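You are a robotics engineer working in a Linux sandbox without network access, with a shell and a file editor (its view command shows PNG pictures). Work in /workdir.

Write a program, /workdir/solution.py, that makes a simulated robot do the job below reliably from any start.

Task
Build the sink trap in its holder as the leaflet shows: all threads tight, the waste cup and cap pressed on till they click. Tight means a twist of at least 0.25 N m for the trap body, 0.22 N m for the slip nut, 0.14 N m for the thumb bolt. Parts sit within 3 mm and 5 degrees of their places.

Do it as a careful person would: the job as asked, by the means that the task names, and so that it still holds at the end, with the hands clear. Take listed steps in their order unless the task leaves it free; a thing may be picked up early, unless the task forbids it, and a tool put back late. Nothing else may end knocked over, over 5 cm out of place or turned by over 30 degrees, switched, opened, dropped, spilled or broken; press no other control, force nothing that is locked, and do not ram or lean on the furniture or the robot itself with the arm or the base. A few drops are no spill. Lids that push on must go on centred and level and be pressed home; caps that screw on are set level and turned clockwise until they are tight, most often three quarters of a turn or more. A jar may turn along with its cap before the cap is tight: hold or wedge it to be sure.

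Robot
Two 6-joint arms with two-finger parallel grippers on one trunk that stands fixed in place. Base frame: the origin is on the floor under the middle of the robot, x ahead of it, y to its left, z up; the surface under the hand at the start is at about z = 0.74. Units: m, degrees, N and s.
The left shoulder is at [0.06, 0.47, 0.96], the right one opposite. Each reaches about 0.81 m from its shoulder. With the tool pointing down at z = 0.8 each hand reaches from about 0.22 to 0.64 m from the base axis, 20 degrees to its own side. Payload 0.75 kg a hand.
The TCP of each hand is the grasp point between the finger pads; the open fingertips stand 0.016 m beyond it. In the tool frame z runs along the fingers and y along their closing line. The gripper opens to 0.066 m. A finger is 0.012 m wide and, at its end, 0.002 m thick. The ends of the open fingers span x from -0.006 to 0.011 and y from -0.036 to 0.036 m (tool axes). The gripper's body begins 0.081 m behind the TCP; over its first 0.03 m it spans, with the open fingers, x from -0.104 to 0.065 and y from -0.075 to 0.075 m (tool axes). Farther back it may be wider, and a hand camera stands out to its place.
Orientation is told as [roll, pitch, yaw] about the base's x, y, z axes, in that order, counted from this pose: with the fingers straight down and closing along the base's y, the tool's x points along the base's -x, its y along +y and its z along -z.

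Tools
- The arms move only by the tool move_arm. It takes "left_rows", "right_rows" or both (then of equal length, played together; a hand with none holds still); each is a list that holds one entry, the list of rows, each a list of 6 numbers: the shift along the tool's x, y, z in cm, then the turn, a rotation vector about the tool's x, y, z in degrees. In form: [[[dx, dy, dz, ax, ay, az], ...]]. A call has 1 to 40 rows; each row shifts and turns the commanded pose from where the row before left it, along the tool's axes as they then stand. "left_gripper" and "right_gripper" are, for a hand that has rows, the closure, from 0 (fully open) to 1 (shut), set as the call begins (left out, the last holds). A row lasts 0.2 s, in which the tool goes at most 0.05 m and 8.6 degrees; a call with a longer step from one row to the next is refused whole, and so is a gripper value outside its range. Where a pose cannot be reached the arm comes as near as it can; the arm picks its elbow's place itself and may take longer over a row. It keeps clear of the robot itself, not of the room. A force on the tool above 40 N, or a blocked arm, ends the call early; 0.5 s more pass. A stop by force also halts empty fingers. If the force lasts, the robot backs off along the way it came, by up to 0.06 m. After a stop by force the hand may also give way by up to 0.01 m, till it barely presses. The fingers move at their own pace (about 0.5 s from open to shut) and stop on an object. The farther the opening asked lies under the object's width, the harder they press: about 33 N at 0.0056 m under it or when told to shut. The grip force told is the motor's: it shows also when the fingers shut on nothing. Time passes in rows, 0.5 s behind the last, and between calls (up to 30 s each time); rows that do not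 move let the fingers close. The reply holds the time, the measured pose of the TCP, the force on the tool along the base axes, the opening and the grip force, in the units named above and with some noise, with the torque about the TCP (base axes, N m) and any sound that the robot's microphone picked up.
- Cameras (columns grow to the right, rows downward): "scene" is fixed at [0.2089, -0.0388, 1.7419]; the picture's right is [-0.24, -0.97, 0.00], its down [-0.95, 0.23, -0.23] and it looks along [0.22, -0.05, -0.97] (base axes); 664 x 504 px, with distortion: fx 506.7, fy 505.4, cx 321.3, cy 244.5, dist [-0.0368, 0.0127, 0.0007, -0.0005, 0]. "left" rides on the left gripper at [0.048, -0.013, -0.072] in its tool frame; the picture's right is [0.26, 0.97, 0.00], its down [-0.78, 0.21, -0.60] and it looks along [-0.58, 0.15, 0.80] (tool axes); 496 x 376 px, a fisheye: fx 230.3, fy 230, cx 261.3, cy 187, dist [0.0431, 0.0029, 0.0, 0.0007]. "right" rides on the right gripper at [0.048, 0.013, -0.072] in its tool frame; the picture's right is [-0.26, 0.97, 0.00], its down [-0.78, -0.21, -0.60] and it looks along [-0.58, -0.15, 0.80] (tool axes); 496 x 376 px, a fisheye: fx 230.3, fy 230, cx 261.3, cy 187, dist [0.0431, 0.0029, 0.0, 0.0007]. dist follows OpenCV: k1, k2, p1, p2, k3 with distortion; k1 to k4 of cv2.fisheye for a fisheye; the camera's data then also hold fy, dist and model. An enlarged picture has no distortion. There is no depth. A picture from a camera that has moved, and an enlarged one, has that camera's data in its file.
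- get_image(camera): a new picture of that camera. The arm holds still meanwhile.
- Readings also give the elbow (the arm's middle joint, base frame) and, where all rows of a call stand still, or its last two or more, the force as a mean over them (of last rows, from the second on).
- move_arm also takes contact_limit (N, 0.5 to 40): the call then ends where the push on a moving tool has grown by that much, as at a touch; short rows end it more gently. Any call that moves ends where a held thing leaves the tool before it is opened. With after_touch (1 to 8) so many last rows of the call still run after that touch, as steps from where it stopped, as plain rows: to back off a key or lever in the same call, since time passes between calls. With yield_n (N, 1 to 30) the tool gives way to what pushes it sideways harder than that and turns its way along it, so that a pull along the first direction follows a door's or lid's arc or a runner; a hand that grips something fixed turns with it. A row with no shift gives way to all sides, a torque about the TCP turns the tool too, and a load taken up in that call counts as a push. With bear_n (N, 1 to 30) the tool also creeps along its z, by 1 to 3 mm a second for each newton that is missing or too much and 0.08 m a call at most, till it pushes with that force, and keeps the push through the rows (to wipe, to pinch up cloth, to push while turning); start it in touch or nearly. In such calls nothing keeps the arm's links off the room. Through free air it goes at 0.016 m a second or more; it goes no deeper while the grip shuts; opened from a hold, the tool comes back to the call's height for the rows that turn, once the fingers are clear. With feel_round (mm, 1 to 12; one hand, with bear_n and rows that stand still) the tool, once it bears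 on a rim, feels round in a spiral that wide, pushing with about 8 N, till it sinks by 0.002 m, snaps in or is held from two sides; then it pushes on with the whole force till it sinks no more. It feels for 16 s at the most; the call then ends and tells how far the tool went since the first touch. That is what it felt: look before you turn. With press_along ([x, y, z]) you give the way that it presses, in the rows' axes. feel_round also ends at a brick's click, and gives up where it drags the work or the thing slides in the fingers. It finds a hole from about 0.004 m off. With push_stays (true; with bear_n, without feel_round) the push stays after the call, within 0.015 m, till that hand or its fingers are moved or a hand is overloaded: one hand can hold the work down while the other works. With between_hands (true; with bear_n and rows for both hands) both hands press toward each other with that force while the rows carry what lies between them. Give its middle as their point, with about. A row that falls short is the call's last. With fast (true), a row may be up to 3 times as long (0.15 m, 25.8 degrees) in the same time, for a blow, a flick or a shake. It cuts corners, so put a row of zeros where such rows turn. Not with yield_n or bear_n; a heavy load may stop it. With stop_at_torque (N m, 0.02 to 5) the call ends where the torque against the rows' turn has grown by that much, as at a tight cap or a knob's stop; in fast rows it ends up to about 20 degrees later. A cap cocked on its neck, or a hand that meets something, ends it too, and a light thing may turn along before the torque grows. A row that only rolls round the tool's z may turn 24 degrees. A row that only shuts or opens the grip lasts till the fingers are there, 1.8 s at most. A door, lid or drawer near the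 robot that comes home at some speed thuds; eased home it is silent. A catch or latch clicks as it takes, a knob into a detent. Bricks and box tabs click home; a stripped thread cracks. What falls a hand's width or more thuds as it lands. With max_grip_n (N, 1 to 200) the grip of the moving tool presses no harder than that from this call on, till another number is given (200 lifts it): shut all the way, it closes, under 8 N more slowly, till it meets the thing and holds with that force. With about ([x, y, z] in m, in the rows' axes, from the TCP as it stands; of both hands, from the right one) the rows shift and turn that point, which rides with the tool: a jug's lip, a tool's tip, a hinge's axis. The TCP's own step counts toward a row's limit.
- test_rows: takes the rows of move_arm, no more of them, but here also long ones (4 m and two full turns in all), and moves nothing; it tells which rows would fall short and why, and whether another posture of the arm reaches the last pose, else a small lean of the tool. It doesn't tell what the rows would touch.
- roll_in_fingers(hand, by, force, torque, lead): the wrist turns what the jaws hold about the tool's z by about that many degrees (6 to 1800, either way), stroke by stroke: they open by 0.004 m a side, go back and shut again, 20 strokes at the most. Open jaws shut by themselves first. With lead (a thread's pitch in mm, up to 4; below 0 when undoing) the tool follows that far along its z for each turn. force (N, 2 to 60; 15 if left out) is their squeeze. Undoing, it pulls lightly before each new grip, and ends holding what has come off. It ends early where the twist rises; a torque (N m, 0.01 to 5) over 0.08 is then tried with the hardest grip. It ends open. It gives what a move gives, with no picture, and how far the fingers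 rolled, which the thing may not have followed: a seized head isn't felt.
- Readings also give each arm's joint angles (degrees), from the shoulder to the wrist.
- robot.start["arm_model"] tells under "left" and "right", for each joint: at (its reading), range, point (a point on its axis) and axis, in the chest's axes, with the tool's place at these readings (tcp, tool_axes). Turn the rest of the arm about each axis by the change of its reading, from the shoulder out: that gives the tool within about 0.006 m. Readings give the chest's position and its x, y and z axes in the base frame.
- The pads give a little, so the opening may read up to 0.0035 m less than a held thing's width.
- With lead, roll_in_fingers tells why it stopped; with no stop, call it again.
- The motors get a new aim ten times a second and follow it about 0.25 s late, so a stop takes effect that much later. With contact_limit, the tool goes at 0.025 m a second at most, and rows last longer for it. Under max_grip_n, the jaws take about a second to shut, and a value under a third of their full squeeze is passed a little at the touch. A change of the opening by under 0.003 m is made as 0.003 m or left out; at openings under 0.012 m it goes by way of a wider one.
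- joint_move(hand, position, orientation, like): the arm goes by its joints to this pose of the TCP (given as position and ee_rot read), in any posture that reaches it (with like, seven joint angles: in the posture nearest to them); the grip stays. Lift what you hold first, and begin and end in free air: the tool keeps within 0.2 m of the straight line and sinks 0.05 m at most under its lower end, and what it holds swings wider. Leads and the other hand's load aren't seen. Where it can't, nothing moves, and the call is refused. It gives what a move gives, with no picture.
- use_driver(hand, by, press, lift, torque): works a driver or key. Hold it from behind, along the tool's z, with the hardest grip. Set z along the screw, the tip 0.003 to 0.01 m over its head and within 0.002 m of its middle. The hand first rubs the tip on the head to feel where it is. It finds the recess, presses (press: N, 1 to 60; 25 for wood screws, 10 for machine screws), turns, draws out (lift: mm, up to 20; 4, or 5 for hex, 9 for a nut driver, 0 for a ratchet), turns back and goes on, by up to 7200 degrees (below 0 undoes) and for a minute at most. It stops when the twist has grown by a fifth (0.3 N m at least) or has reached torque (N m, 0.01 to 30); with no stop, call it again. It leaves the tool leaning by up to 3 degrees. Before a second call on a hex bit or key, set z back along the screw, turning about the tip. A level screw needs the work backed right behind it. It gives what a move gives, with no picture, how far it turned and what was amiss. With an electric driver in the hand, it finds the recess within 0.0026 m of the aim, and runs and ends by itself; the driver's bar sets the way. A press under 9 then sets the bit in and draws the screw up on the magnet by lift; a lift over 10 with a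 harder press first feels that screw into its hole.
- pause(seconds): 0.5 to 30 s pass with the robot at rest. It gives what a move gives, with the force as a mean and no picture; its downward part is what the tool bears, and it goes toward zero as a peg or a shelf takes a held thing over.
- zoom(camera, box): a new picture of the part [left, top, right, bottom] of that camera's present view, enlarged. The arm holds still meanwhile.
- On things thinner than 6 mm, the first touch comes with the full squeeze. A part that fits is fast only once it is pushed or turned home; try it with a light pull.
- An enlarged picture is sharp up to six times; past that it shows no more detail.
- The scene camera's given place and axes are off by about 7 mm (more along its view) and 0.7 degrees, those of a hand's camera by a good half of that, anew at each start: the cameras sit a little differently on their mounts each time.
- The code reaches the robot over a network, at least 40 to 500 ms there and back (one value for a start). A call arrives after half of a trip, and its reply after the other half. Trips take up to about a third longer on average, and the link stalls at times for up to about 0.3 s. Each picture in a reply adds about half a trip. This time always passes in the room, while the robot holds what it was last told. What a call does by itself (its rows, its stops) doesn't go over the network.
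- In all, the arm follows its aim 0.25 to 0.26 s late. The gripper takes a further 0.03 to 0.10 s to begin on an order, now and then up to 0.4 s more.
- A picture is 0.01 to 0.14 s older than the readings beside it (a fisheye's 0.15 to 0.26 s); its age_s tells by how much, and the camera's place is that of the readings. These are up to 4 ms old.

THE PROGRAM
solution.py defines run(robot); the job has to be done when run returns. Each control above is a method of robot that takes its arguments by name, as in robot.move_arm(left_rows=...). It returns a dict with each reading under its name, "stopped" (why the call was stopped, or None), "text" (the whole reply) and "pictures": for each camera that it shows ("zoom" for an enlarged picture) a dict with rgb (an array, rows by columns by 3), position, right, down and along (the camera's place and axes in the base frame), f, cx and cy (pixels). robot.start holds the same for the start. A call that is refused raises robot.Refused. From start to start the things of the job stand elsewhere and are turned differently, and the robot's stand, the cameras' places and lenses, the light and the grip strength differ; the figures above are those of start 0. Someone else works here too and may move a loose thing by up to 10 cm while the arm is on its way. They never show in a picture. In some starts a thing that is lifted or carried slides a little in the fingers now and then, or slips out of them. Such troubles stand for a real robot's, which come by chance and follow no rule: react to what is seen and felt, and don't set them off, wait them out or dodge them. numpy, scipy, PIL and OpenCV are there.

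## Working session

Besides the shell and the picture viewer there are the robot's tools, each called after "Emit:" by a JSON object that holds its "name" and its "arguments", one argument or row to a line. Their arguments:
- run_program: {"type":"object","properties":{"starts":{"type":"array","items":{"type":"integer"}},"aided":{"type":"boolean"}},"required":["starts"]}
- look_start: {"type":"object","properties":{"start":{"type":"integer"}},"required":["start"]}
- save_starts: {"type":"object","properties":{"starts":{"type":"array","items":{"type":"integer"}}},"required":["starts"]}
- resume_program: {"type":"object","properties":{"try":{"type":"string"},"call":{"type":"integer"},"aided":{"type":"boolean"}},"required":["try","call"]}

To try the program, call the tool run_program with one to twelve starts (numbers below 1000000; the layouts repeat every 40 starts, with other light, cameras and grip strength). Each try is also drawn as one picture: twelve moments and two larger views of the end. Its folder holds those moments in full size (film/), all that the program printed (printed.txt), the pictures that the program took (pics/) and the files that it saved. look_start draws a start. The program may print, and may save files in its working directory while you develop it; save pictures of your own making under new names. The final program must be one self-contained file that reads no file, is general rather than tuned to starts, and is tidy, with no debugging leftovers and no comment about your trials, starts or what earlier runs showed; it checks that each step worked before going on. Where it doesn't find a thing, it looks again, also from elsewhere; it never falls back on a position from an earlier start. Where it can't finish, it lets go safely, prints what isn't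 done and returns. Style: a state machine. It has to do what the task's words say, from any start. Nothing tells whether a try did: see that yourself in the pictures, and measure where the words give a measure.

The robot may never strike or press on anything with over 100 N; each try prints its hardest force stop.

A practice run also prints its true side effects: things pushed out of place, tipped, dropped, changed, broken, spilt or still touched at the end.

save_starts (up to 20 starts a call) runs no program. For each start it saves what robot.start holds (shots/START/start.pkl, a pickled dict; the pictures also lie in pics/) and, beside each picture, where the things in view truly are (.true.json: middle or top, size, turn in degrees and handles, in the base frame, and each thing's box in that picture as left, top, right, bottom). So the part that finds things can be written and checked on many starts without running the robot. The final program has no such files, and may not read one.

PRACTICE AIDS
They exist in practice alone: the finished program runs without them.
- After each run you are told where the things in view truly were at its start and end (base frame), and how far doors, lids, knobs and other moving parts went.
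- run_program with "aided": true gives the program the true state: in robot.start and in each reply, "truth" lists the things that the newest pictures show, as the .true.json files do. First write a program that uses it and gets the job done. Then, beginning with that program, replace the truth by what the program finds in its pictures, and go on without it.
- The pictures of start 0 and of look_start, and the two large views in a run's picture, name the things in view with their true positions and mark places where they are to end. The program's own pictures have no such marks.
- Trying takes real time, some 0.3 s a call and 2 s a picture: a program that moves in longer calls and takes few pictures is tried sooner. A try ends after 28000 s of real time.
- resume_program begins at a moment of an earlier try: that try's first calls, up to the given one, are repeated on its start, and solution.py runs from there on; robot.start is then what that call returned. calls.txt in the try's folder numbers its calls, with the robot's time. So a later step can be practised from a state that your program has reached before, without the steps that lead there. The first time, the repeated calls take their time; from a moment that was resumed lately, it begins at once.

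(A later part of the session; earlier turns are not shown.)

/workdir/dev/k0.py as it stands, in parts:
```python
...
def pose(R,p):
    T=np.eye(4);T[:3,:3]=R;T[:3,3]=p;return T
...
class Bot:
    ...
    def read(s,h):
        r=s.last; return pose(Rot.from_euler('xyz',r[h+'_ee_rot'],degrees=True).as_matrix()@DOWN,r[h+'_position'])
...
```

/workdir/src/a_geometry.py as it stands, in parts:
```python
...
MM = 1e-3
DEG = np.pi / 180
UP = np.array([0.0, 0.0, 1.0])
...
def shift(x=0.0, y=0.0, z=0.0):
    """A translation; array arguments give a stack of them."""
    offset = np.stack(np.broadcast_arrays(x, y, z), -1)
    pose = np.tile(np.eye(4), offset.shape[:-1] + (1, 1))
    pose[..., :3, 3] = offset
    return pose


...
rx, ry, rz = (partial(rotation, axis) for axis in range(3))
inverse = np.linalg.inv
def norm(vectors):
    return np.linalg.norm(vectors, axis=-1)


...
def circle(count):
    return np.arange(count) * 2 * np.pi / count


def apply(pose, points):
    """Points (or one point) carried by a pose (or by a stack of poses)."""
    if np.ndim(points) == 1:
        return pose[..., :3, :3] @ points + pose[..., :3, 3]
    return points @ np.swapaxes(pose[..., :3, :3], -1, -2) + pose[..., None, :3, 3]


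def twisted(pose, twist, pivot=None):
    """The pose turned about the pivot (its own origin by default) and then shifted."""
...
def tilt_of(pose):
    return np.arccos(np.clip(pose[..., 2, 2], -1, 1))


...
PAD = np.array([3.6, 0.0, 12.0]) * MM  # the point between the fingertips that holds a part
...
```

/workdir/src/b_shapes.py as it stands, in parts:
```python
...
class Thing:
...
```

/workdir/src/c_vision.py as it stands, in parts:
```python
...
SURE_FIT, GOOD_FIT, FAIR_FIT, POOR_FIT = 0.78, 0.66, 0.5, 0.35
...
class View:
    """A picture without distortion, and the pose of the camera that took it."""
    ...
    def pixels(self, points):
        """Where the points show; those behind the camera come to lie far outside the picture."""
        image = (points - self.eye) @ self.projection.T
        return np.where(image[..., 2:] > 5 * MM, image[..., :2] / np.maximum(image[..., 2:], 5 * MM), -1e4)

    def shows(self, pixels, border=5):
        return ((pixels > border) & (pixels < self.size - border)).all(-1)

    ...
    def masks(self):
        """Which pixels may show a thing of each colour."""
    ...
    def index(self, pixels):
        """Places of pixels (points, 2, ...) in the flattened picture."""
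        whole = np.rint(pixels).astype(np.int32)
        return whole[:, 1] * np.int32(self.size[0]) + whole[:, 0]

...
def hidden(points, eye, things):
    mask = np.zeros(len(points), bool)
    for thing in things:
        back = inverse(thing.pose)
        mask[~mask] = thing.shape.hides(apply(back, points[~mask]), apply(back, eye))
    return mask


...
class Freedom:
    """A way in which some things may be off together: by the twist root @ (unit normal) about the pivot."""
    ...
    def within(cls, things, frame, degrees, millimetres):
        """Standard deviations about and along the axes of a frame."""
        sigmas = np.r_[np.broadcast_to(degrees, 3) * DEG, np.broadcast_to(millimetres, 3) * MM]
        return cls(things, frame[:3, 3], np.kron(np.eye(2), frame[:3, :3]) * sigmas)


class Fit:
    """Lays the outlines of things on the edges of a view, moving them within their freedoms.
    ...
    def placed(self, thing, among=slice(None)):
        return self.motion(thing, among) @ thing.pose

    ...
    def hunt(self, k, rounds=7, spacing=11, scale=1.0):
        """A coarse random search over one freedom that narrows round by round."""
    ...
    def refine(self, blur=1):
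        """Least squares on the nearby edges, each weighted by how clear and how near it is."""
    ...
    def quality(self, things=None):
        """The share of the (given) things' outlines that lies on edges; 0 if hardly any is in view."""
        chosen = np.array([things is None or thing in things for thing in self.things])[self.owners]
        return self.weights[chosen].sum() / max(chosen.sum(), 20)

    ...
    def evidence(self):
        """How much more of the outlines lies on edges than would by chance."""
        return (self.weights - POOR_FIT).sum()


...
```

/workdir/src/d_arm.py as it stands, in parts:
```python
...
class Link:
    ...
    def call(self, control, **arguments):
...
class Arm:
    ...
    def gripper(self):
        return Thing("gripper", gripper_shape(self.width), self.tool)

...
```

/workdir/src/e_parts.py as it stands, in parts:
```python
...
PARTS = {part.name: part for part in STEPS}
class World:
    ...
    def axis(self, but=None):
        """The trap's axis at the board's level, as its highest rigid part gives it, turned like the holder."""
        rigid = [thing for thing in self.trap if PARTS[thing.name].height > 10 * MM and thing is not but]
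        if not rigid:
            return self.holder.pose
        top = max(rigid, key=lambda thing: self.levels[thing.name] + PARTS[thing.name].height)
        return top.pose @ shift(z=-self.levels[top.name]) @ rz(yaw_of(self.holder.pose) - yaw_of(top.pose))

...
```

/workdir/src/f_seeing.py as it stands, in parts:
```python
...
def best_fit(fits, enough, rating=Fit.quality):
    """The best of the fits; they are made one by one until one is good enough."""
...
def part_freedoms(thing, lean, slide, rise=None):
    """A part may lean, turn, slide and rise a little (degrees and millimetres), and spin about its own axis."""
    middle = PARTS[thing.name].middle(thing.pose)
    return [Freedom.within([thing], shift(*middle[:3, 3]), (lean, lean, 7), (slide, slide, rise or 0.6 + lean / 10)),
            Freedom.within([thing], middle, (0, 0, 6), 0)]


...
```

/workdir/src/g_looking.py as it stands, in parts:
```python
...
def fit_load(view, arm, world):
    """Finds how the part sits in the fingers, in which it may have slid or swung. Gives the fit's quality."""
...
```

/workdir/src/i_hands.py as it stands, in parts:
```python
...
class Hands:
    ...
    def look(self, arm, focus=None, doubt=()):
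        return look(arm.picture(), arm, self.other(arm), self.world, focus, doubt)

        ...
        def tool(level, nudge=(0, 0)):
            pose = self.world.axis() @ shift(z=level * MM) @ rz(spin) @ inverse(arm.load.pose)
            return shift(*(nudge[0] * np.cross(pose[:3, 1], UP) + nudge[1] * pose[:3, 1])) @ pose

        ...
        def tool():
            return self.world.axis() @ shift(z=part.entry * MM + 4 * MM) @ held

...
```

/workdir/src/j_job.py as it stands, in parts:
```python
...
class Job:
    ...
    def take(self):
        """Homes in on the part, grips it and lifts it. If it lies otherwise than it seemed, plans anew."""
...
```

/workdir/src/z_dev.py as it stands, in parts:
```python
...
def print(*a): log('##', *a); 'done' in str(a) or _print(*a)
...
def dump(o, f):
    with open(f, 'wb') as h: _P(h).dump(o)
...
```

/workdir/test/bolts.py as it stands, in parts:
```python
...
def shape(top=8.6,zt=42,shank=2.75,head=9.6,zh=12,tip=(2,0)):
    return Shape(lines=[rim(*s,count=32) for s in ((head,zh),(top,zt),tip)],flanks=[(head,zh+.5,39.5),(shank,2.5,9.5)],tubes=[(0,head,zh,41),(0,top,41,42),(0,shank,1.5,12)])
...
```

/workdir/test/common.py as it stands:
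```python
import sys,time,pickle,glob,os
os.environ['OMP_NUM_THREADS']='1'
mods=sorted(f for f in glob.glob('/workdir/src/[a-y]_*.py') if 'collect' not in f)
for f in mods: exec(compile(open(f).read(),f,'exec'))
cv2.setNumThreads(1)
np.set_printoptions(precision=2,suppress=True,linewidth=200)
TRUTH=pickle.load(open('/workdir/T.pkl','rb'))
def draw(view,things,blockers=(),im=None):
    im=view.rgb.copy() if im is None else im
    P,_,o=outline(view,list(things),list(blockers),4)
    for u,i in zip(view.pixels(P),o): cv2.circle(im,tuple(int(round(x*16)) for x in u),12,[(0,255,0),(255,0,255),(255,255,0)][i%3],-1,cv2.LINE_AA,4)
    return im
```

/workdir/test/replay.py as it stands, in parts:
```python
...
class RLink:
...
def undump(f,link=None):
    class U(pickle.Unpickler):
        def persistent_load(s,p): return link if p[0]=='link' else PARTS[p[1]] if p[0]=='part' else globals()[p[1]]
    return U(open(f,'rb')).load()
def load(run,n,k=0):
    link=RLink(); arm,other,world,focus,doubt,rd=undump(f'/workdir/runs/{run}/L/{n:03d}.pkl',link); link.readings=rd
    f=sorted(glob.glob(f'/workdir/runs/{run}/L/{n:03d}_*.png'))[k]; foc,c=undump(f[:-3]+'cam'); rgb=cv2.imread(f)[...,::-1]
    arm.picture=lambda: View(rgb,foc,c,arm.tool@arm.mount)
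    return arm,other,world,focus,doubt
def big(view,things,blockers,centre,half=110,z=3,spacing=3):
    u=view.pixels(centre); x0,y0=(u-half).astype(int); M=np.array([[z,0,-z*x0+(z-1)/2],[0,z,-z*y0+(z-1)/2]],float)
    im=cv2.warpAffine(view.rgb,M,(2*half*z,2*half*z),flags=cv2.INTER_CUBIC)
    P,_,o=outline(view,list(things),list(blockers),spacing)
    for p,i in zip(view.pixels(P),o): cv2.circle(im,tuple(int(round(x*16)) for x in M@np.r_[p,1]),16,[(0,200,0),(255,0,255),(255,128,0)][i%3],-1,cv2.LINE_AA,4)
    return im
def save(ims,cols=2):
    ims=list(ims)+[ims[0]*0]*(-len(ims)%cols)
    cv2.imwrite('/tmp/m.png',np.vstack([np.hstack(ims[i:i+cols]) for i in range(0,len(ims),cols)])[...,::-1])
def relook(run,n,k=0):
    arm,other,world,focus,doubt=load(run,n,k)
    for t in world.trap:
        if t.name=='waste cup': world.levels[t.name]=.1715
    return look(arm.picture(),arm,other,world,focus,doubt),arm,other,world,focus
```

```bash
cd /workdir; cat > test/sink.py <<'E'
import glob,re,sys,collections
import numpy as np
R=collections.defaultdict(list)
nums=lambda s:[float(x) for x in re.findall(r'-?\d+\.?\d*',s)]
for f in sorted(glob.glob('/workdir/runs/039_*/out.txt')+glob.glob('/workdir/runs/04[2-9]*/out.txt')):
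    T=open(f).read()
    for m in re.finditer(r'^insert \[(.*?)\] call.*?(?=^(?:inspect|recover|stage))',T,re.S|re.M):
        L=m.group(0).split('\n'); loads=[i for i,l in enumerate(L) if l.startswith('   load')]
        if not loads: continue
        rot=sum(np.array(nums(re.findall(r'\[(.*?)\]',L[i])[0])) for i in loads)
        last=L[loads[-1]]; err=nums(re.findall(r'\[(.*?)\]',last)[-1]); tilt=last.split('tilt ')[-1]
        g=[l for l in L[loads[-1]:] if 'glide' in l]; k=[i for i,l in enumerate(L) if 'push' in l]
        g=[l for l in L[loads[-1]:(k[0] if k else None)] if 'glide' in l]
        if not k: g=g[:-1]
        res=nums(re.findall(r'\[(.*?)\]',g[-1])[0])[2] if g else None
        R[m.group(1)].append((f.split('start')[1].split('/')[0],len(loads),np.round(rot[:2],1),np.round(np.hypot(*err[:2]),1),tilt,res))
for p,rows in R.items():
    print(p,'\n  resid',' '.join(str(r[5]) for r in rows),'\n  drift',' '.join(f'{np.hypot(*r[2]):.1f}' for r in rows),'\n  truetilt',' '.join(r[4].split('/')[1] for r in rows),'\n  nloads',' '.join(str(r[1]) for r in rows))
E
python3 test/sink.py
```

```text
sediment cup 
  resid 1.2 2.2 0.7 0.7 1.7 1.6 1.1 2.1 0.2 1.0 0.9 0.9 0.1 9.5 1.0 0.4 2.6 1.9 1.8 -0.3 1.9 1.3 0.4 13.9 
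  drift 0.7 0.2 0.2 0.2 0.2 0.4 0.2 1.9 0.2 0.1 0.2 0.3 1.0 1.7 0.1 0.5 0.1 0.6 0.1 1.2 0.4 0.0 1.7 0.5 
  truetilt 0 1 0 0 0 0 1 0 1 1 0 0 1 1 0 0 0 1 1 0 1 0 0 1 
  nloads 3 3 4 5 4 3 3 5 3 3 3 3 3 4 3 3 3 3 3 3 3 3 3 4
lower sealing ring 
  resid 0.5 1.5 -0.7 -2.3 -0.5 0.7 -1.0 1.7 0.9 0.8 1.0 -0.1 0.8 -0.2 2.4 1.4 0.3 0.6 -0.3 -0.7 0.7 -1.4 2.0 -1.1 
  drift 0.5 0.8 0.1 0.6 0.3 0.8 0.5 0.1 0.8 0.4 0.1 0.3 0.6 0.5 2.0 0.3 0.7 0.4 0.8 0.4 0.3 0.7 0.2 0.8 
  truetilt 0 0 0 0 0 0 0 0 0 0 0 0 1 1 0 0 0 1 0 0 0 0 0 1 
  nloads 4 3 3 3 3 3 3 3 3 4 3 3 3 3 3 3 3 5 3 3 3 3 4 4
trap body 
  resid 0.3 -0.8 1.4 2.0 0.7 -0.6 -0.5 -0.1 0.3 -0.2 0.6 -0.8 -0.1 -0.5 2.2 0.5 -0.4 -0.2 0.0 -0.2 0.5 0.6 -0.5 
  drift 0.0 0.1 0.1 2.1 0.2 0.5 3.1 0.1 0.1 1.3 0.1 0.1 0.2 1.3 0.1 1.8 0.2 0.3 0.1 0.0 0.1 0.3 0.7 
  truetilt 0 0 0 1 1 0 0 0 1 0 0 1 0 1 0 1 1 1 1 1 0 1 1 
  nloads 4 4 3 5 3 3 3 3 5 3 3 3 3 3 3 3 3 3 3 4 3 4 4
dip tube 
  resid 1.2 1.2 1.5 0.3 2.3 0.5 1.9 0.4 1.7 0.3 0.7 0.5 1.5 2.0 1.0 1.0 0.7 0.5 0.1 0.5 1.6 0.5 1.7 
  drift 0.9 1.4 0.9 0.3 1.0 0.4 0.5 1.1 0.8 0.3 0.3 1.1 1.1 0.5 0.7 0.7 0.4 0.3 0.9 0.0 0.1 0.3 0.9 
  truetilt 0 0 1 0 1 0 0 0 0 0 1 0 1 0 1 0 0 0 0 0 0 0 2 
  nloads 3 4 5 3 4 4 4 3 3 4 3 5 3 4 7 3 3 3 5 3 5 3 4
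red washer 
  resid 0.3 0.4 1.3 1.2 0.6 0.4 1.1 1.7 1.5 1.0 0.3 -0.1 1.4 0.2 0.8 1.0 0.7 0.5 1.1 1.1 0.1 0.2 1.0 
  drift 0.1 0.2 0.1 0.3 0.7 2.2 0.1 0.3 0.1 0.5 0.2 0.4 2.0 0.2 0.2 0.3 0.2 0.1 0.3 0.2 0.1 0.4 0.6 
  truetilt 0 1 1 1 1 0 1 1 1 1 0 0 1 0 1 0 0 0 1 1 1 0 2 
  nloads 4 3 3 3 3 3 3 3 3 3 3 3 3 3 4 4 3 3 4 3 4 3 3
slip nut 
  resid 2.5 -0.3 0.1 0.3 0.0 8.0 0.3 0.2 0.8 0.2 0.1 0.2 -0.3 0.5 0.2 1.6 1.4 -0.5 -0.5 -0.2 0.1 -0.2 -1.1 
  drift 0.3 0.1 0.1 0.1 3.7 0.2 0.2 0.2 0.6 0.1 0.1 0.2 0.2 0.3 0.1 0.2 0.4 0.2 0.1 0.1 0.0 0.1 0.2 
  truetilt 0 0 0 1 1 1 1 0 0 1 0 0 0 0 0 1 0 0 1 1 1 1 1 
  nloads 3 3 3 3 3 4 5 3 3 4 3 3 3 3 3 4 5 3 3 3 4 4 4
waste cup 
  resid 1.5 -2.1 -0.2 0.3 -1.0 -0.3 0.9 0.3 -0.2 1.7 0.3 -0.6 0.4 1.8 1.8 -0.8 -0.2 -0.3 -1.9 0.9 1.4 -1.3 0.1 
  drift 0.9 3.1 0.2 1.0 0.7 0.0 1.7 5.0 0.7 1.5 1.0 0.7 0.7 0.1 0.2 2.3 0.7 0.6 0.4 0.5 1.4 1.4 2.5 
  truetilt 0 0 1 0 0 0 0 0 0 0 0 0 0 0 0 0 0 0 0 0 0 1 1 
  nloads 3 4 3 4 4 3 3 5 3 3 4 3 3 3 4 5 5 3 3 3 3 5 3
upper sealing ring 
  resid -0.2 0.9 -0.0 0.7 -0.1 -1.3 -0.6 -0.1 -0.3 0.1 2.2 2.5 0.1 2.2 -0.4 -1.0 0.7 -0.2 1.0 0.1 -1.1 -0.9 -0.4 
  drift 0.2 0.2 0.9 0.3 0.3 0.4 0.4 0.7 0.3 0.9 0.1 0.2 0.8 0.7 0.7 0.1 0.7 0.2 0.7 0.6 0.4 0.9 0.3 
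  truetilt 1 0 0 0 0 0 0 0 0 0 1 1 0 1 0 0 0 0 0 0 1 1 0 
  nloads 3 3 3 3 4 3 3 3 3 3 3 3 3 3 4 3 5 3 3 3 3 3 4
waste strainer 
  resid 1.0 5.0 1.4 1.1 0.5 2.6 0.6 0.1 1.9 1.1 1.9 1.6 1.5 2.1 2.5 1.2 1.7 1.5 0.5 -1.9 0.5 3.0 3.1 4.0 1.9 10.1 
  drift 0.2 0.2 0.4 0.2 1.1 0.1 0.1 0.2 0.2 0.2 0.2 0.1 0.2 2.3 0.1 3.7 0.2 0.2 0.2 0.1 0.2 1.4 0.0 0.1 0.1 0.3 
  truetilt 1 1 1 0 0 1 0 1 0 0 0 0 0 0 1 0 0 0 1 0 0 0 0 0 1 0 
  nloads 3 3 3 3 4 3 3 3 4 3 4 3 3 4 5 3 3 4 3 3 3 3 3 3 3 3
thumb bolt 
  resid -1.4 0.6 2.0 0.8 0.7 1.2 1.4 0.2 1.1 0.7 0.4 -0.2 0.3 0.3 0.8 6.8 0.1 0.5 -0.5 1.9 0.9 0.4 0.5 
  drift 0.1 0.7 0.4 0.1 0.4 0.9 1.0 0.8 0.7 1.3 1.3 0.4 1.8 0.5 0.8 6.8 0.6 0.4 1.2 0.3 1.4 0.7 0.6 
  truetilt 2 0 0 2 0 0 0 1 0 0 1 1 2 0 1 5 1 0 1 1 1 0 1 
  nloads 3 3 3 3 3 3 3 6 3 3 3 3 3 3 3 5 3 3 3 5 4 4 3
waste cap 
  resid -0.0 -0.3 -0.8 2.6 -0.3 -0.0 0.5 0.2 -0.2 1.5 0.2 1.2 0.9 -0.2 -1.0 1.0 0.7 -0.4 1.0 -0.8 0.5 
  drift 0.4 0.5 0.5 0.2 0.3 0.1 0.7 0.2 0.3 1.0 0.6 0.4 0.4 0.1 0.7 0.1 0.4 1.1 0.1 0.2 0.5 
  truetilt 0 0 1 0 0 0 1 1 1 0 3 0 2 1 1 1 0 0 1 0 0 
  nloads 3 3 3 3 3 3 3 3 3 3 5 3 3 3 3 3 3 3 3 3 3
```

```bash
cd /workdir; cat > /tmp/o.py <<'E'
import glob,re
nums=lambda s:[float(x) for x in re.findall(r'-?\d+\.?\d*',s)]
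for f in sorted(glob.glob('/workdir/runs/039_*/out.txt')+glob.glob('/workdir/runs/04[2-9]*/out.txt')):
    T=open(f).read()
    for m in re.finditer(r'^insert \[(.*?)\] call.*?(?=^(?:inspect|recover|stage))',T,re.S|re.M):
        L=m.group(0).split('\n'); loads=[i for i,l in enumerate(L) if l.startswith('   load')]
        if not loads: continue
        k=[i for i,l in enumerate(L) if 'push' in l]
        g=[l for l in L[loads[-1]:(k[0] if k else None)] if 'glide' in l]
        if not k: g=g[:-1]
        res=nums(re.findall(r'\[(.*?)\]',g[-1])[0])[2] if g else 0
        if res>4.2 and '275' not in f and '261' not in f:
            print(f,m.group(1)); print('\n'.join(l[:130] for l in L[loads[-1]:])); print(T[m.end():m.end()+330].rsplit('\n',1)[0]); print()
E
python3 /tmp/o.py
```

```text
/workdir/runs/039_start16/out.txt waste strainer
   load88 q0.78 w58.7 [ 0.  -0.1 -0. ] [-0.1  0.   0.1] err[ 0.4 -0.2  0.8] tilt 0/1
    glide#455 z235.3 [-0.2 -0.4  0.9] 0.2° F[-0.9  0.4 -1.7]
    glide#456 z227.3 [-1.  -0.2  1.9] 0.3° F[-1.5 -1.4 -2.4]
    glide#457 z221.8 [ 0.4  0.4  4.9] 0.7° F[ 0.4  1.1  1.6]
    glide#458 z221.8 [ 0.5  0.2  4.9] 0.7° F[ 0.8  0.8  0.3]
    glide#459 z221.9 [ 0.3  0.   5. ] 0.5° F[ 0.5  0.6  2.2]
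    glide#461 z277.3 [ 1.7 -1.1  1.1] 0.4° F[ 3.5  3.1  2.1]

inspect [waste strainer] call 461 t910.1 real 2173 cpu 72
  look89 r q0.86 st0.85 d0.1° [-0.4  0.2  0.3] focus0.86 [-0.2  0.2  0.7] 1° err[ 0.  -0.2  0.5] tilt 0/0 0.3s
  sits True [   0.     0.3  199.9] level 199.0 tilt 0.2
tick_off [waste strainer] call 462 t910.1 real 2175 cpu 72
## waste strainer: done

/workdir/runs/039_start23/out.txt slip nut
   load58 q0.85 w47.6 [ 0.5  0.   0.5] [ 0.  -0.1 -0.1] err[-0.1  0.1  0.6] tilt 1/1
    glide#324 z203.7 [-0.5  1.6  0.5] 0.1° F[-2.5 -1.6 -2.2]
    glide#325 z204.1 [-0.5  1.4  0.9] 0.1° F[-2.1 -1.6 -2.4]
    glide#326 z205.2 [ 1.5  0.6  2. ] 0.3° F[-0.6 -1.8 -1.7]
    glide#327 z205.1 [ 0.9  1.3  1.9] 0.3° F[ 1.9  1.4 -0.1]
    glide#328 z194.9 [ 0.   0.4  0.7] 0.0° F[ 1.3 -0.1 -1.2]
    glide#329 z181.8 [ 0.7  1.6 -0.4] 0.3° F[-1.4 -0.3  0. ]
    glide#330 z170.5 [ 1.8  1.1  0.3] 0.2° F[ 0.3  0.9 -1.3]
    glide#331 z158.1 [ 1.5  0.2 -0.1] 0.4° F[-1.5 -1.6 -1.4]
    glide#332 z147.3 [ 1.2  1.2  1.1] 0.2° F[-0.6  0.  -1.9]
    glide#333 z146.2 [ 2.8  2.7  8. ] 1.1° F[-1.2 -0.2  5.2]
    glide#334 z146.1 [ 3.   2.5  7.9] 1.0° F[-0.7  1.3  4.2]
    glide#335 z146.2 [ 3.1  2.4  8. ] 1.1° F[ 1.   1.9  3. ]
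    push#336 3 pad[   4.5    3.8  146. ] F[-1.3 -1.5  0.9] w47.6
   stroke#337 t656.2 turned 35 Mz 11 truth -12.0 0.885
    glide#339 z191.0 [ 0.   1.3  0.3] 0.3° F[ 1.7  1.9  0.7]

inspect [slip nut] call 339 t660.3 real 1376 cpu 73
  look59 r q0.87 st0.86 d0.1° [-0.6 -1.1  0.2] focus0.85 [-0.4 -0.4 -0.1] 1° err[-1.4 -0.5  1.1] tilt 0/0 0.3s
  sits True [  0.3  -0.2 124.7] level 124.7 tilt 0.2
screw [slip nut] call 340 t660.3 real 1379 cpu 74
  sweep right 28 0 start 100 span 120 cost 3.0

/workdir/runs/042_start251/out.txt sediment cup
   load9 q0.76 w45.2 [-0.4 -0.2 -0.5] [-0.2 -0.   0.1] err[ 1.  -0.2  0.5] tilt 0/1
    glide#45 z83.3 [-0.1  0.3 -2.7] 0.5° F[ 0.6 -0.4 -1.4]
    glide#46 z81.0 [-0.3  1.1 -5. ] 0.5° F[ 1.2 -3.3 -1. ]
    glide#47 z85.5 [ 0.9  1.  -0.5] 0.2° F[-1.5  1.1 -0.2]
    glide#48 z87.6 [ 1.5 -0.8  1.5] 0.4° F[ 0.3 -1.6 -0.2]
    glide#49 z78.6 [ 0.1 -0.9  1.6] 0.2° F[ 0.5 -0.1 -0.1]
    glide#50 z76.7 [ 2.8 -0.6 12.7] 1.1° F[ 0.  -0.3  3.6]
    glide#51 z74.4 [ 3.7 -0.1 10.4] 1.2° F[ 3.9 -2.5  3.1]
    glide#52 z73.5 [ 3.3 -0.1  9.5] 1.1° F[ 2.1 -0.2  1.7]
    glide#54 z122.7 [-0.3  0.2 -0.9] 0.2° F[ 0.5 -0.5 -1.1]

inspect [sediment cup] call 54 t118.2 real 212 cpu 32
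  look10 l q0.79 st0.82 d0.2° [-0.2  0.5  0.3] focus0.80 [-1.6 -0.5 -0.2] 3° err[-0.1 -0.2 -0.2] tilt 1/0 0.4s
  sits True [-1.6 -0.4  9.8] level 10.0 tilt 1.3
tick_off [sediment cup] call 55 t118.2 real 218 cpu 33
## sediment cup: done

/workdir/runs/042_start279/out.txt sediment cup
   load9 q0.67 w50.4 [ 0.2 -0.   0.3] [ 0.   0.1 -0.1] err[ 0.4 -0.6  0.6] tilt 0/1
    glide#46 z75.3 [ 0.6  0.9  1.8] 0.3° F[-0.1 -0.4 -0.4]
    glide#47 z74.9 [  2.    0.9  14.3] 0.9° F[-6.6 -7.2  9.4]
    glide#48 z74.7 [  2.5   1.   14.2] 1.0° F[-7.7 -7.4  9.8]
    glide#49 z74.5 [  2.7   0.7  13.9] 1.0° F[-5.5 -5.4  9.3]
    glide#51 z116.0 [ 1.8 -0.3 -1.1] 0.1° F[ 1.6  3.9 -0.7]

inspect [sediment cup] call 51 t106.7 real 326 cpu 32
  look10 r q0.76 st0.77 d0.2° [-0.5  0.  -0.1] focus0.73 [-0.9  0.2 -0.4] 2° err[ 0.5  0.2 -0.4] tilt 2/0 0.3s
  sits True [-1.2  0.3  9.6] level 10.0 tilt 1.5
tick_off [sediment cup] call 52 t106.7 real 329 cpu 33
## sediment cup: done

/workdir/runs/042_start279/out.txt waste strainer
   load96 q0.61 w58.9 [ 0.1  0.1 -0.1] [ 0.1 -0.   0. ] err[ 0.8 -0.9  0.2] tilt 1/0
    glide#558 z227.3 [-2.6 -0.2  2.5] 0.5° F[-1.6 -0.5  0.6]
    glide#559 z226.8 [-0.5  2.7 10.4] 1.5° F[ 1.4  0.3  8.1]
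    glide#560 z226.8 [-1.1  2.1 10.4] 1.5° F[ 4.4  1.6  7.9]
    glide#561 z226.4 [-1.   1.4 10.1] 1.3° F[ 1.5  1.6  4.6]
    glide#563 z278.9 [-1.3 -1.5  4.2] 0.6° F[ 2.3  0.8  0.7]

inspect [waste strainer] call 563 t1006.0 real 2083 cpu 86
  look97 r q0.77 st0.77 d0.3° [-0.6 -0.1 -0.7] focus0.73 [ 1.5 -0.3  0.2] 1° err[ 0.5 -1.2 -0.3] tilt 1/0 0.3s
  sits True [  0.5  -0.4 198.9] level 199.0 tilt 0.7
tick_off [waste strainer] call 564 t1006.0 real 2084 cpu 86
## waste strainer: done
```

```bash
cd /workdir; cat > test/loadseq.py <<'E'
exec(open('/workdir/test/replay.py').read())
import re, multiprocessing as mp
nums=lambda s:[float(x) for x in re.findall(r'-?\d+\.?\d*',s)]
def variant(view,arm,world,mode):
    carried, blockers = arm.carried(), [arm.gripper(), *world.trap]
    spin = part_freedoms(carried, 0, 0)[1]
    def one(scale):
        play = Freedom.within([carried], arm.tool @ shift(*PAD), (min(2,2*scale), 4 * scale, min(2,2*scale)), (1.5 * scale, min(1,scale), 1.5 * scale))
        fit = Fit(view, [carried], blockers, [play, spin]); fit.hunt(0, rounds=4 + int(scale), spacing=7); return fit.refine()
    rating=lambda fit: fit.quality() - 0.005 * norm((fit.placed(carried) - carried.pose)[:3, 3]) / MM
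    fit=best_fit((one(s) for s in (1,2,2,4,4)),SURE_FIT,rating); gain=0
    if mode:
        still=one(mode[0]); gain=fit.evidence()-still.evidence()
        if gain<mode[1]: fit=still
    if fit.quality()>FAIR_FIT: arm.load.pose=inverse(arm.tool)@fit.placed(carried)
    return gain
MODES=[None,(.15,1.),(.15,2.5),(.3,1.5)]
def seq(a):
    run,name,lines=a; res=[]; cur=[None]*len(MODES)
    for l in lines:
        n=int(re.match(r'\s*load(\d+)',l).group(1)); br=re.findall(r'\[(.*?)\]',l); link=RLink()
        arm,other,world,_,_,link.readings=undump(f'/workdir/runs/{run}/L/{n:03d}l.pkl',link)
        foc,c=undump(f'/workdir/runs/{run}/L/{n:03d}_0.cam'); v=View(cv2.imread(f'/workdir/runs/{run}/L/{n:03d}_0.png')[...,::-1],foc,c,arm.tool@arm.mount)
        p0=arm.load.pose; logged=twisted(p0,np.r_[np.array(nums(br[0]))*DEG,np.array(nums(br[1]))*MM]); mid=np.array([.0147*(name=='trap body'),0,PARTS[name].height/2])
        true=apply(arm.tool@logged,mid)-np.array(nums(br[2]))*MM; tt=float(l.split('/')[-1]); row=[]
        for k,mode in enumerate(MODES):
            arm.load.pose=p0 if cur[k] is None else cur[k]
            g=variant(v,arm,world,mode); cur[k]=arm.load.pose; P=arm.carried().pose
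            row.append((norm((apply(P,mid)-true)[:2])/MM,abs(tilt_of(P)/DEG-tt),g))
        res.append(row)
    return run,name,np.array(res)
jobs=[]
for f in sorted(glob.glob('/workdir/runs/042*/out.txt')+glob.glob('/workdir/runs/039*/out.txt')):
    for m in re.finditer(r'^insert \[(.*?)\] call.*?(?=^(?:inspect|recover|stage))',open(f).read(),re.S|re.M):
        L=[l for l in m.group(0).split('\n') if l.startswith('   load')]
        if L and not ('275' in f and m.group(1) in('waste strainer','thumb bolt')): jobs.append((f.split('/')[3],m.group(1),L))
with mp.Pool(2) as P: R=P.map(seq,jobs)
pickle.dump(R,open('/tmp/loadseq.pkl','wb'))
for name in PARTS:
    r=np.array([x[2][-1] for x in R if x[1]==name]); print(f'{name:20s}',' | '.join(f'c{np.sqrt((r[:,k,0]**2).mean()):.2f}/{r[:,k,0].max():.1f} t{np.sqrt((r[:,k,1]**2).mean()):.2f}/{r[:,k,1].max():.1f}' for k in range(len(MODES))))
for run,name,r in R:
    if r[-1,:,1].max()>1.9: print(run,name,'tilt',r[:,:,1].T.round(1).tolist(),'gain',r[:,2,2].round(1))
E
time python3 test/loadseq.py
```

```text
sediment cup         c1.83/7.8 t0.55/1.0 | c1.83/7.8 t0.55/1.0 | c1.83/7.8 t0.53/0.9 | c1.82/7.8 t0.56/1.0
lower sealing ring   c1.66/6.9 t0.36/0.6 | c1.66/6.9 t0.35/0.7 | c1.67/6.9 t0.38/0.9 | c1.67/6.9 t0.36/0.7
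trap body            c1.69/6.3 t0.63/2.0 | c1.67/6.3 t0.59/1.8 | c1.65/6.3 t0.45/0.8 | c1.66/6.3 t0.46/0.8
dip tube             c1.72/6.7 t0.40/0.9 | c1.72/6.7 t0.40/0.9 | c1.77/6.8 t0.40/0.8 | c1.80/6.8 t0.56/2.0
red washer           c1.47/5.3 t0.49/1.2 | c1.45/5.3 t0.51/1.2 | c1.52/5.3 t0.54/1.4 | c1.50/5.3 t0.49/1.2
slip nut             c1.36/5.2 t0.33/0.5 | c1.36/5.2 t0.34/0.5 | c1.37/5.2 t0.34/0.6 | c1.36/5.2 t0.34/0.5
waste cup            c1.08/3.0 t0.38/0.7 | c1.08/3.0 t0.38/0.8 | c1.09/3.0 t0.38/0.8 | c1.09/3.0 t0.37/0.7
upper sealing ring   c1.02/2.9 t0.38/0.7 | c1.01/2.9 t0.38/0.8 | c1.01/2.9 t0.42/0.8 | c1.02/2.9 t0.39/0.8
waste strainer       c0.82/1.7 t0.43/0.8 | c0.82/1.6 t0.44/0.8 | c0.81/1.7 t0.43/0.8 | c0.80/1.7 t0.42/0.8
thumb bolt           c1.10/2.1 t1.11/3.5 | c0.97/1.7 t1.23/4.3 | c0.95/1.7 t0.98/3.3 | c0.99/1.7 t1.08/3.8
waste cap            c0.90/1.6 t0.55/1.8 | c0.92/1.3 t0.58/1.9 | c0.92/1.6 t0.57/1.8 | c0.91/1.6 t0.57/1.9
039_start20 dip tube tilt [[0.5, 0.1, 2.2, 0.2, 0.5], [0.5, 0.1, 2.2, 0.1, 0.5], [0.5, 0.0, 2.3, 0.2, 0.6], [0.5, 0.1, 2.3, 2.1, 2.0]] gain [-1.1 -1.8  3.6 10.5 -0. ]
039_start23 trap body tilt [[0.4, 0.3, 2.0], [0.4, 0.3, 1.8], [0.3, 0.2, 0.1], [0.5, 0.3, 0.1]] gain [0.3 1.7 2.5]
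042_start261 thumb bolt tilt [[0.2, 0.9, 0.1, 1.0, 3.5], [0.6, 0.7, 0.3, 1.4, 4.3], [0.3, 0.9, 0.8, 2.2, 3.3], [0.5, 0.8, 0.8, 1.9, 3.8]] gain [3.5 4.9 2.2 3.  2.2]
real	2m49.848s
user	5m6.923s
sys	0m3.225s
```

```bash
cd /workdir; cat > /tmp/b.py <<'E'
exec(open('/workdir/test/replay.py').read())
run='042_start261'; ims=[]
for n in (97,98,99,100,101,102):
    link=RLink(); arm,other,world,_,_,link.readings=undump(f'/workdir/runs/{run}/L/{n:03d}l.pkl',link)
    foc,c=undump(f'/workdir/runs/{run}/L/{n:03d}_0.cam'); v=View(cv2.imread(f'/workdir/runs/{run}/L/{n:03d}_0.png')[...,::-1],foc,c,arm.tool@arm.mount)
    if n==98: p98=arm.load.pose
    q=fit_load(v,arm,world); print(n,q,(inverse(arm.load.pose)@shift(*PAD))[:3,3]*1e3, np.degrees(np.arccos(-arm.load.pose[2,2])))
    ims.append(big(v,[arm.carried()],[arm.gripper(),*world.trap],apply(arm.carried().pose,.024*UP),half=44,z=5))
save(ims,3)
E
python3 /tmp/b.py
```

```text
97 0.8393529032597266 [ 1.06  0.06 37.53] 68.5046822023284
98 0.8546494834340796 [ 1.83  0.   37.57] 68.51115196715003
99 0.8598260013021345 [ 1.86 -0.18 37.69] 69.89654326334505
100 0.8495015023876421 [ 1.86 -0.21 37.9 ] 71.12624592532543
101 0.8669014460587561 [ 2.04 -0.14 38.31] 73.54082700559142
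102 0.8753223908974118 [ 1.99 -0.1  38.49] 74.96288594259451
```

View /tmp/m.png

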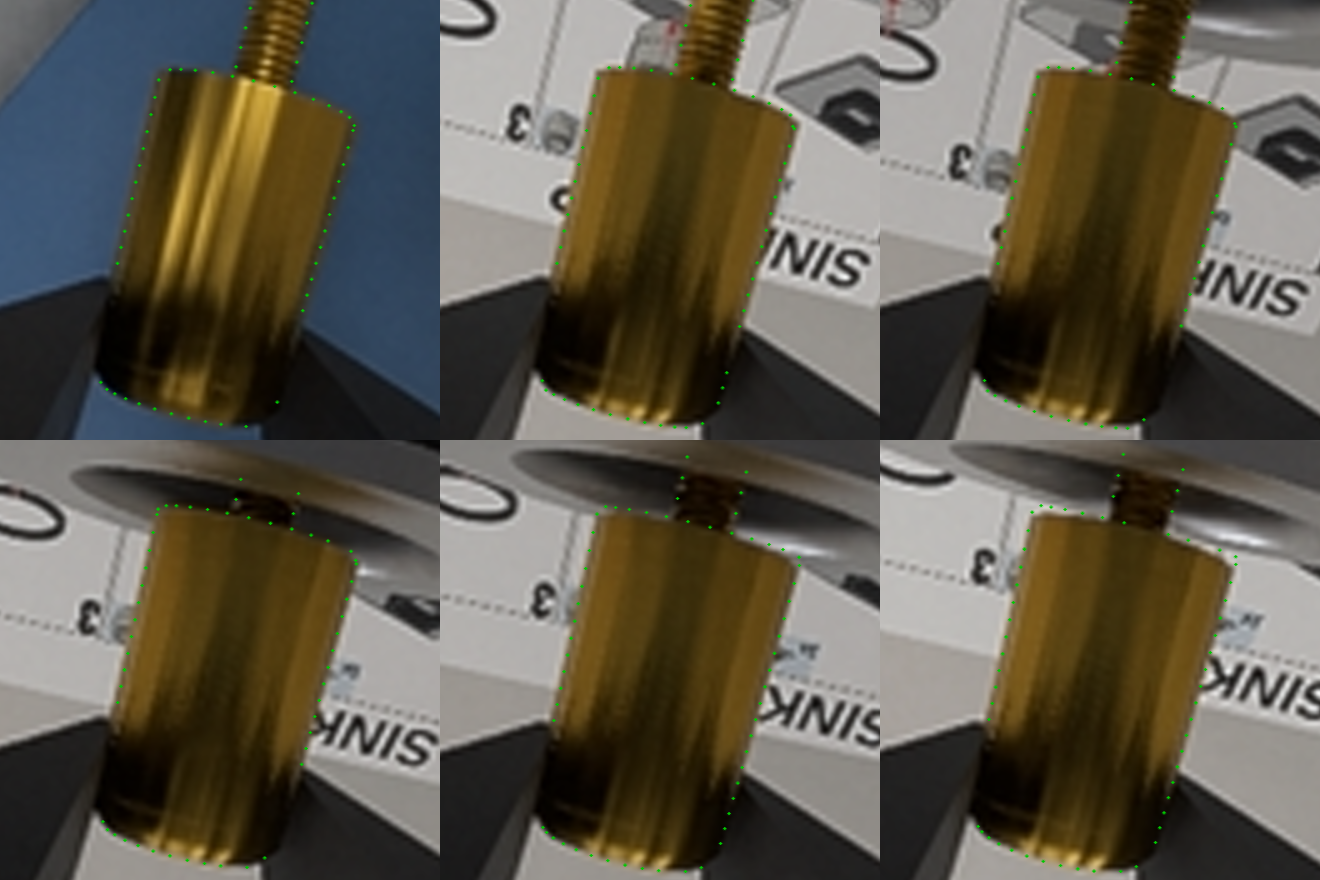

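```bash
cd /workdir; sed -i 's/^MODES=.*/MODES=[None,(.002,4.),(.002,7.),(.002,12.)]/; s/for f in sorted(glob.glob(.\/workdir\/runs\/042\*\/out.txt.)+glob.glob(.\/workdir\/runs\/039\*\/out.txt.)):/for f in [f for f in sorted(glob.glob("\/workdir\/runs\/042*\/out.txt")+glob.glob("\/workdir\/runs\/039*\/out.txt")) if "225" not in f]:/' test/loadseq.py; time python3 test/loadseq.py; python3 - <<'E'
import pickle,numpy as np
R=pickle.load(open('/tmp/loadseq.pkl','rb'))
for n in ('thumb bolt','waste cap','waste cup','dip tube'):
    g=np.concatenate([r[:,3,2] for _,name,r in R if name==n]); print(n,np.percentile(g,[25,50,75,90]).round(1),np.sort(g)[-8:].round(0))
E
```

```text
sediment cup         c0.90/1.6 t0.57/0.9 | c0.89/1.6 t0.55/0.9 | c0.92/1.8 t0.55/0.9 | c0.93/1.8 t0.56/0.9
lower sealing ring   c0.90/1.9 t0.36/0.7 | c0.91/1.8 t0.40/0.9 | c0.96/1.8 t0.43/1.0 | c0.94/1.8 t0.47/1.0
trap body            c1.07/2.3 t0.62/1.8 | c1.02/2.4 t0.46/0.9 | c1.02/2.4 t0.46/0.9 | c0.99/2.4 t0.44/0.9
dip tube             c1.03/2.0 t0.38/0.8 | c1.20/2.6 t0.51/1.7 | c1.19/2.6 t0.54/1.7 | c1.25/2.8 t0.50/1.4
red washer           c0.97/2.4 t0.48/1.2 | c1.25/2.7 t0.60/1.4 | c1.14/2.7 t0.51/1.2 | c1.14/2.7 t0.52/1.2
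slip nut             c0.86/1.6 t0.35/0.6 | c0.85/1.6 t0.34/0.6 | c0.85/1.6 t0.34/0.6 | c0.85/1.6 t0.35/0.6
waste cup            c0.90/1.4 t0.39/0.7 | c0.92/1.5 t0.41/0.8 | c0.92/1.5 t0.41/0.7 | c0.93/1.5 t0.41/0.8
upper sealing ring   c0.85/2.2 t0.39/0.8 | c0.85/2.2 t0.40/0.7 | c0.86/2.2 t0.48/0.7 | c0.84/2.2 t0.48/0.7
waste strainer       c0.75/1.6 t0.43/0.8 | c0.75/1.7 t0.45/0.8 | c0.76/1.7 t0.43/0.8 | c0.76/1.7 t0.43/0.8
thumb bolt           c1.06/2.1 t1.09/3.3 | c0.88/1.5 t0.94/2.5 | c0.93/1.5 t0.73/1.6 | c0.93/1.5 t0.73/1.6
waste cap            c0.83/1.3 t0.56/1.8 | c0.91/1.5 t0.59/1.7 | c0.93/1.5 t0.61/1.7 | c0.93/1.5 t0.61/1.7
042_start261 thumb bolt tilt [[0.4, 0.8, 0.4, 0.6, 3.3], [0.9, 0.9, 0.7, 1.0, 2.5], [0.9, 0.7, 0.9, 0.6, 0.6], [0.9, 0.7, 0.9, 0.6, 0.6]] gain [2.4 3.9 4.  4.8 3.9]
thumb bolt [0.1 1.3 2.3 3.3] [3. 3. 4. 5. 5. 5. 7. 7.]
waste cap [0.4 1.1 2.1 3.5] [ 3.  3.  4.  4.  4.  5.  5. 41.]
waste cup [0.5 2.8 4.2 5.6] [6. 6. 6. 7. 8. 8. 9. 9.]
dip tube [1.1 2.8 5.5 8.2] [ 8.  9.  9. 10. 10. 10. 10. 12.]
real	2m35.242s
user	4m46.295s
sys	0m2.480s
```

```bash
cd /workdir; sed -n '/^class Shape/,/^def rim/p' src/b_shapes.py | head -90; sed -n '/def masks/,/^    def /p' src/c_vision.py | head -30; cat > test/toppled.py <<'E'
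exec(open('/workdir/test/replay.py').read())
import re, multiprocessing as mp
part=PARTS['thumb bolt']
def one(a):
    run,n,tt=a
    try: fit,arm,other,world,thing=relook(run,n)
    except Setback as e: return run,n,str(e)
    v=fit.view; bl=[arm.gripper(),*[t for t in world.trap if t is not thing]]; axis=world.axis(but=thing)
    poses=axis@rz(circle(18))@shift(3*MM,0,215*MM)@ry(54*DEG)@shift(z=-part.height/2)
    G=[Thing(thing.name,thing.shape,p) for p in (thing.pose,*poses)]
    fits=[Fit(v,[g],bl,part_freedoms(g,3,1.5)).refine() for g in G]; ev=np.array([f.evidence() for f in fits]); k=1+ev[1:].argmax()
    def gold(p):
        core=apply(p,part.shape.core); seen=core[v.shows(v.pixels(core))&~hidden(core,v.eye,bl)]
        return len(seen)/len(core), v.masks['gold'].take(v.index(v.pixels(seen))).mean()
    P=[f.placed(g) for f,g in zip(fits,G)]; gs=np.array([gold(p)[1] for p in P]); 
    return f'{run} {n} true{tt} q{fit.quality([thing]):.2f} up ev{ev[0]:.1f} gold{np.round(gold(P[0]),2)} | top ev{ev[k]:.1f} q{fits[k].quality():.2f} gold{np.round(gold(P[k]),2)} tilt{tilt_of(P[k])/DEG:.0f} yaw{np.degrees(np.arctan2(*P[k][1::-1,2])):.0f} gain {ev[k]-ev[0]:.1f}'
jobs=[]
for f in sorted(glob.glob('/workdir/runs/042*/out.txt')+glob.glob('/workdir/runs/039*/out.txt')):
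    for k,m in enumerate(re.finditer(r'^inspect \[thumb bolt\].*\n  look(\d+) .*tilt \d+/(\d+)',open(f).read(),re.M)):
        if k==0 or '261' in f or '275' in f: jobs.append((f.split('/')[3],int(m.group(1)),m.group(2)))
with mp.Pool(2) as P:
    for r in P.imap(one,jobs): print(r)
E
python3 test/toppled.py
```

```text
class Shape:
    """A rigid model in millimetres: the edges that show in a picture and the solids behind them.

    lines: (points, tangents) of sharp edges; soft_lines: of those that show only against the background;
    flanks: (radius, z0, z1) of round walls seen in profile; tubes: (bore, radius, z0, z1);
    boxes: (x0, x1, y0, y1, z0, z1); hulls: planes; kids: (pose, Shape).
    """

    def __init__(self, lines=(), soft_lines=(), flanks=(), tubes=(), boxes=(), hulls=(), kids=()):
        self.soft_lines = [(points * MM, tangents) for points, tangents in soft_lines]
        self.points = np.vstack([np.zeros((0, 3))] + [points for points, _ in lines]) * MM
        self.tangents = np.vstack([np.zeros((0, 3))] + [tangents for _, tangents in lines])
        self.labels = np.repeat(np.arange(len(lines)), [len(points) for points, _ in lines])
        self.flanks = np.reshape(flanks, (-1, 3)) * MM
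        self.tubes = np.reshape(tubes, (-1, 4)) * MM
        self.boxes = np.reshape(boxes, (-1, 3, 2)) * MM
        self.hulls = [planes * (1, 1, 1, MM) for planes in hulls]
        self.hulls += [np.c_[np.r_[-np.eye(3), np.eye(3)], np.r_[-box[:, 0], box[:, 1]]] for box in self.boxes]
        self.kids = kids

    @cached_property
    def skin(self):
        """Points all over the round solids."""
        rings = [rim(radius, z, count=36)[0] for _, radius, z0, z1 in self.tubes
                 for z in np.linspace(z0, z1, 2 + int((z1 - z0) / (6 * MM)))]
        return np.vstack(rings + [apply(pose, kid.skin) for pose, kid in self.kids])

    @cached_property
    def core(self):
        """A few points within the walls: wherever they show in a picture, the part's colour does."""
        return np.vstack([rim((bore + radius) / 2, (z0 + z1) / 2, count=12)[0] for bore, radius, z0, z1 in self.tubes])

    @cached_property
    def bounds(self):
        corners = np.vstack([self.skin if len(self.tubes) else np.zeros((0, 3)), *self.boxes.transpose(0, 2, 1)])
        return corners.min(0), corners.max(0)

    @cached_property
    def filled(self):
        """The shape without its bores, and a little larger."""
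        return Shape(tubes=self.tubes * (0, 1, 1, 1) / MM + (0, 2, -2, 2),
                     kids=[(pose, kid.filled) for pose, kid in self.kids])

    def edges(self, eye):
        """Points, tangents and line labels of all the edges, for a camera at `eye`."""
        points, tangents, labels = [self.points], [self.tangents], [self.labels]
        for radius, z0, z1 in self.flanks:
            heights = np.linspace(z0, z1, max(3, round((z1 - z0) / (1.5 * MM))))
            for side in (1, -1):
                angle = np.arctan2(eye[1], eye[0]) + side * np.arccos(radius / max(radius, norm(eye[:2])))
                points.append(np.outer(heights, UP) + (radius * np.cos(angle), radius * np.sin(angle), 0))
                tangents.append(np.tile(UP, (len(heights), 1)))
                labels.append(np.full(len(heights), 20 + len(labels)))
        for line, along in self.soft_lines:
            clear = ~self.hides(line, 2 * line - eye)
            points.append(line[clear])
            tangents.append(along[clear])
            labels.append(np.full(clear.sum(), 20 + len(labels)))
        for pose, kid in self.kids:
            kid_points, kid_tangents, kid_labels = kid.edges(apply(inverse(pose), eye))
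            points.append(apply(pose, kid_points))
            tangents.append(kid_tangents @ pose[:3, :3].T)
            labels.append(kid_labels + 40)
        return np.vstack(points), np.vstack(tangents), np.concatenate(labels)

    def hides(self, points, eye, inset=0.25 * MM):
        """Which of the points lie behind a solid, seen from `eye`."""
        rays = eye - points + 1e-9
        bore, radius, z0, z1 = self.tubes.T[:, :, None]
        ends = np.sort([(z0 + inset - points[:, 2]) / rays[:, 2], (z1 - inset - points[:, 2]) / rays[:, 2]], 0)
        enter, leave = np.maximum(ends[0], 0), np.minimum(ends[1], 1)
        a, b, c = ((u[:, :2] * v[:, :2]).sum(1) for u, v in ((rays, rays), (rays, points), (points, points)))
        nearest, first, last = ((a * t + 2 * b) * t + c for t in (np.clip(-b / a, enter, leave), enter, leave))
        hidden = ((enter < leave) & (nearest < (radius - inset) ** 2)
                  & (np.maximum(first, last) > (bore + inset) ** 2)).any(0)
        for planes in self.hulls:
            slope = planes[:, :3] @ rays.T + 1e-12
            cross = (planes[:, 3:] - inset - planes[:, :3] @ points.T) / slope
            hidden |= np.where(slope < 0, cross, 0).max(0, initial=0) < np.where(slope > 0, cross, 1).min(0, initial=1)
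        for pose, kid in self.kids:
            hidden |= kid.hides(apply(inverse(pose), points), apply(inverse(pose), eye), inset)
        return hidden

    def distance(self, points):
        """Signed distance of the points from the solids."""
        x, y, z = points.T
        radial = np.hypot(x, y)
        gaps = [(np.maximum(radial - radius, bore - radial), np.maximum(z0 - z, z - z1))
                for bore, radius, z0, z1 in self.tubes]
        gaps += [[np.maximum(low - v, v - high) for v, (low, high) in zip((x, y, z), box)] for box in self.boxes]
    def masks(self):
        """Which pixels may show a thing of each colour."""
        red, green, blue = np.log(cv2.GaussianBlur(self.colours, (0, 0), 1.0).transpose(2, 0, 1) + 6)
        bright = np.maximum(np.maximum(red, green), blue)
        masks = {"blue": blue - red > 0.36, "red": red - green > 0.55,
                 "gold": (green - blue > 0.42) & (red - green < 0.55),
                 "black": bright < np.percentile(bright[::8, ::8], 80) - 0.75}
        masks["pale"] = ~(masks["blue"] | masks["red"] | masks["gold"])
        return masks

    @cached_property
    def edge_map(self):
039_start12 98 true0 q0.83 up ev19.6 gold[0.67 1.  ] | top ev9.7 q0.64 gold[1.   0.97] tilt52 yaw161 gain -9.9
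039_start16 96 true0 q0.87 up ev15.9 gold[0.67 1.  ] | top ev12.5 q0.73 gold[0.67 1.  ] tilt52 yaw62 gain -3.4
039_start20 102 true0 q0.86 up ev16.5 gold[0.67 1.  ] | top ev9.7 q0.67 gold[0.67 1.  ] tilt52 yaw-62 gain -6.8
039_start22 97 true0 q0.86 up ev19.7 gold[0.67 1.  ] | top ev15.9 q0.76 gold[0.67 1.  ] tilt54 yaw81 gain -3.8
039_start225 111 true0 q0.85 up ev14.4 gold[0.67 1.  ] | top ev11.0 q0.72 gold[0.67 1.  ] tilt51 yaw-36 gain -3.4
039_start23 113 true0 q0.88 up ev15.7 gold[0.67 1.  ] | top ev13.6 q0.78 gold[0.67 1.  ] tilt55 yaw-25 gain -2.0
039_start24 104 true0 q0.87 up ev14.8 gold[0.67 0.75] | top ev12.9 q0.78 gold[0.67 1.  ] tilt51 yaw-15 gain -1.9
039_start28 100 true0 q0.83 up ev15.7 gold[0.67 0.71] | top ev8.2 q0.62 gold[0.67 1.  ] tilt55 yaw-22 gain -7.4
039_start29 104 true0 q0.88 up ev16.7 gold[0.67 1.  ] | top ev16.4 q0.81 gold[0.67 1.  ] tilt55 yaw-56 gain -0.3
039_start7 113 true0 q0.80 up ev14.6 gold[0.67 1.  ] | top ev11.0 q0.69 gold[0.67 1.  ] tilt55 yaw-20 gain -3.7
039_start8 92 true0 q0.86 up ev22.4 gold[0.75 0.56] | top ev11.4 q0.64 gold[0.92 0.36] tilt53 yaw-117 gain -11.0
042_start217 96 true0 q0.84 up ev19.6 gold[0.67 1.  ] | top ev12.6 q0.67 gold[1.   0.83] tilt53 yaw-119 gain -7.0
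042_start251 96 true0 q0.85 up ev12.7 gold[0.67 1.  ] | top ev10.5 q0.73 gold[0.67 1.  ] tilt53 yaw62 gain -2.2
042_start253 105 true0 q0.85 up ev15.8 gold[0.67 1.  ] | top ev11.4 q0.74 gold[0.67 1.  ] tilt54 yaw39 gain -4.4
042_start259 107 true0 q0.82 up ev14.0 gold[0.67 0.96] | top ev11.6 q0.74 gold[0.67 1.  ] tilt52 yaw50 gain -2.4
042_start261 103 true54 q0.58 up ev7.8 gold[0.67 0.83] | top ev16.1 q0.85 gold[0.67 1.  ] tilt52 yaw136 gain 8.3
042_start270 108 true0 q0.89 up ev13.9 gold[0.67 0.5 ] | top ev13.8 q0.74 gold[0.67 0.75] tilt56 yaw140 gain -0.2
042_start272 89 true0 q0.80 up ev14.0 gold[0.67 1.  ] | top ev10.2 q0.69 gold[0.67 1.  ] tilt53 yaw40 gain -3.7
042_start274 102 true0 q0.76 up ev15.7 gold[0.67 1.  ] | top ev10.2 q0.62 gold[1.  0.5] tilt53 yaw-49 gain -5.4
042_start275 156 true91 q0.48 up ev6.1 gold[0.67 0.  ] | top ev8.3 q0.52 gold[1. 0.] tilt54 yaw-38 gain 2.2
042_start277 106 true0 q0.80 up ev14.8 gold[0.67 1.  ] | top ev10.6 q0.67 gold[0.67 1.  ] tilt52 yaw33 gain -4.2
042_start278 135 true0 q0.85 up ev16.4 gold[0.67 1.  ] | top ev12.9 q0.75 gold[0.67 1.  ] tilt52 yaw-87 gain -3.5
042_start279 110 true0 q0.70 up ev11.2 gold[0.67 1.  ] | top ev8.8 q0.58 gold[0.67 1.  ] tilt55 yaw62 gain -2.5
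```

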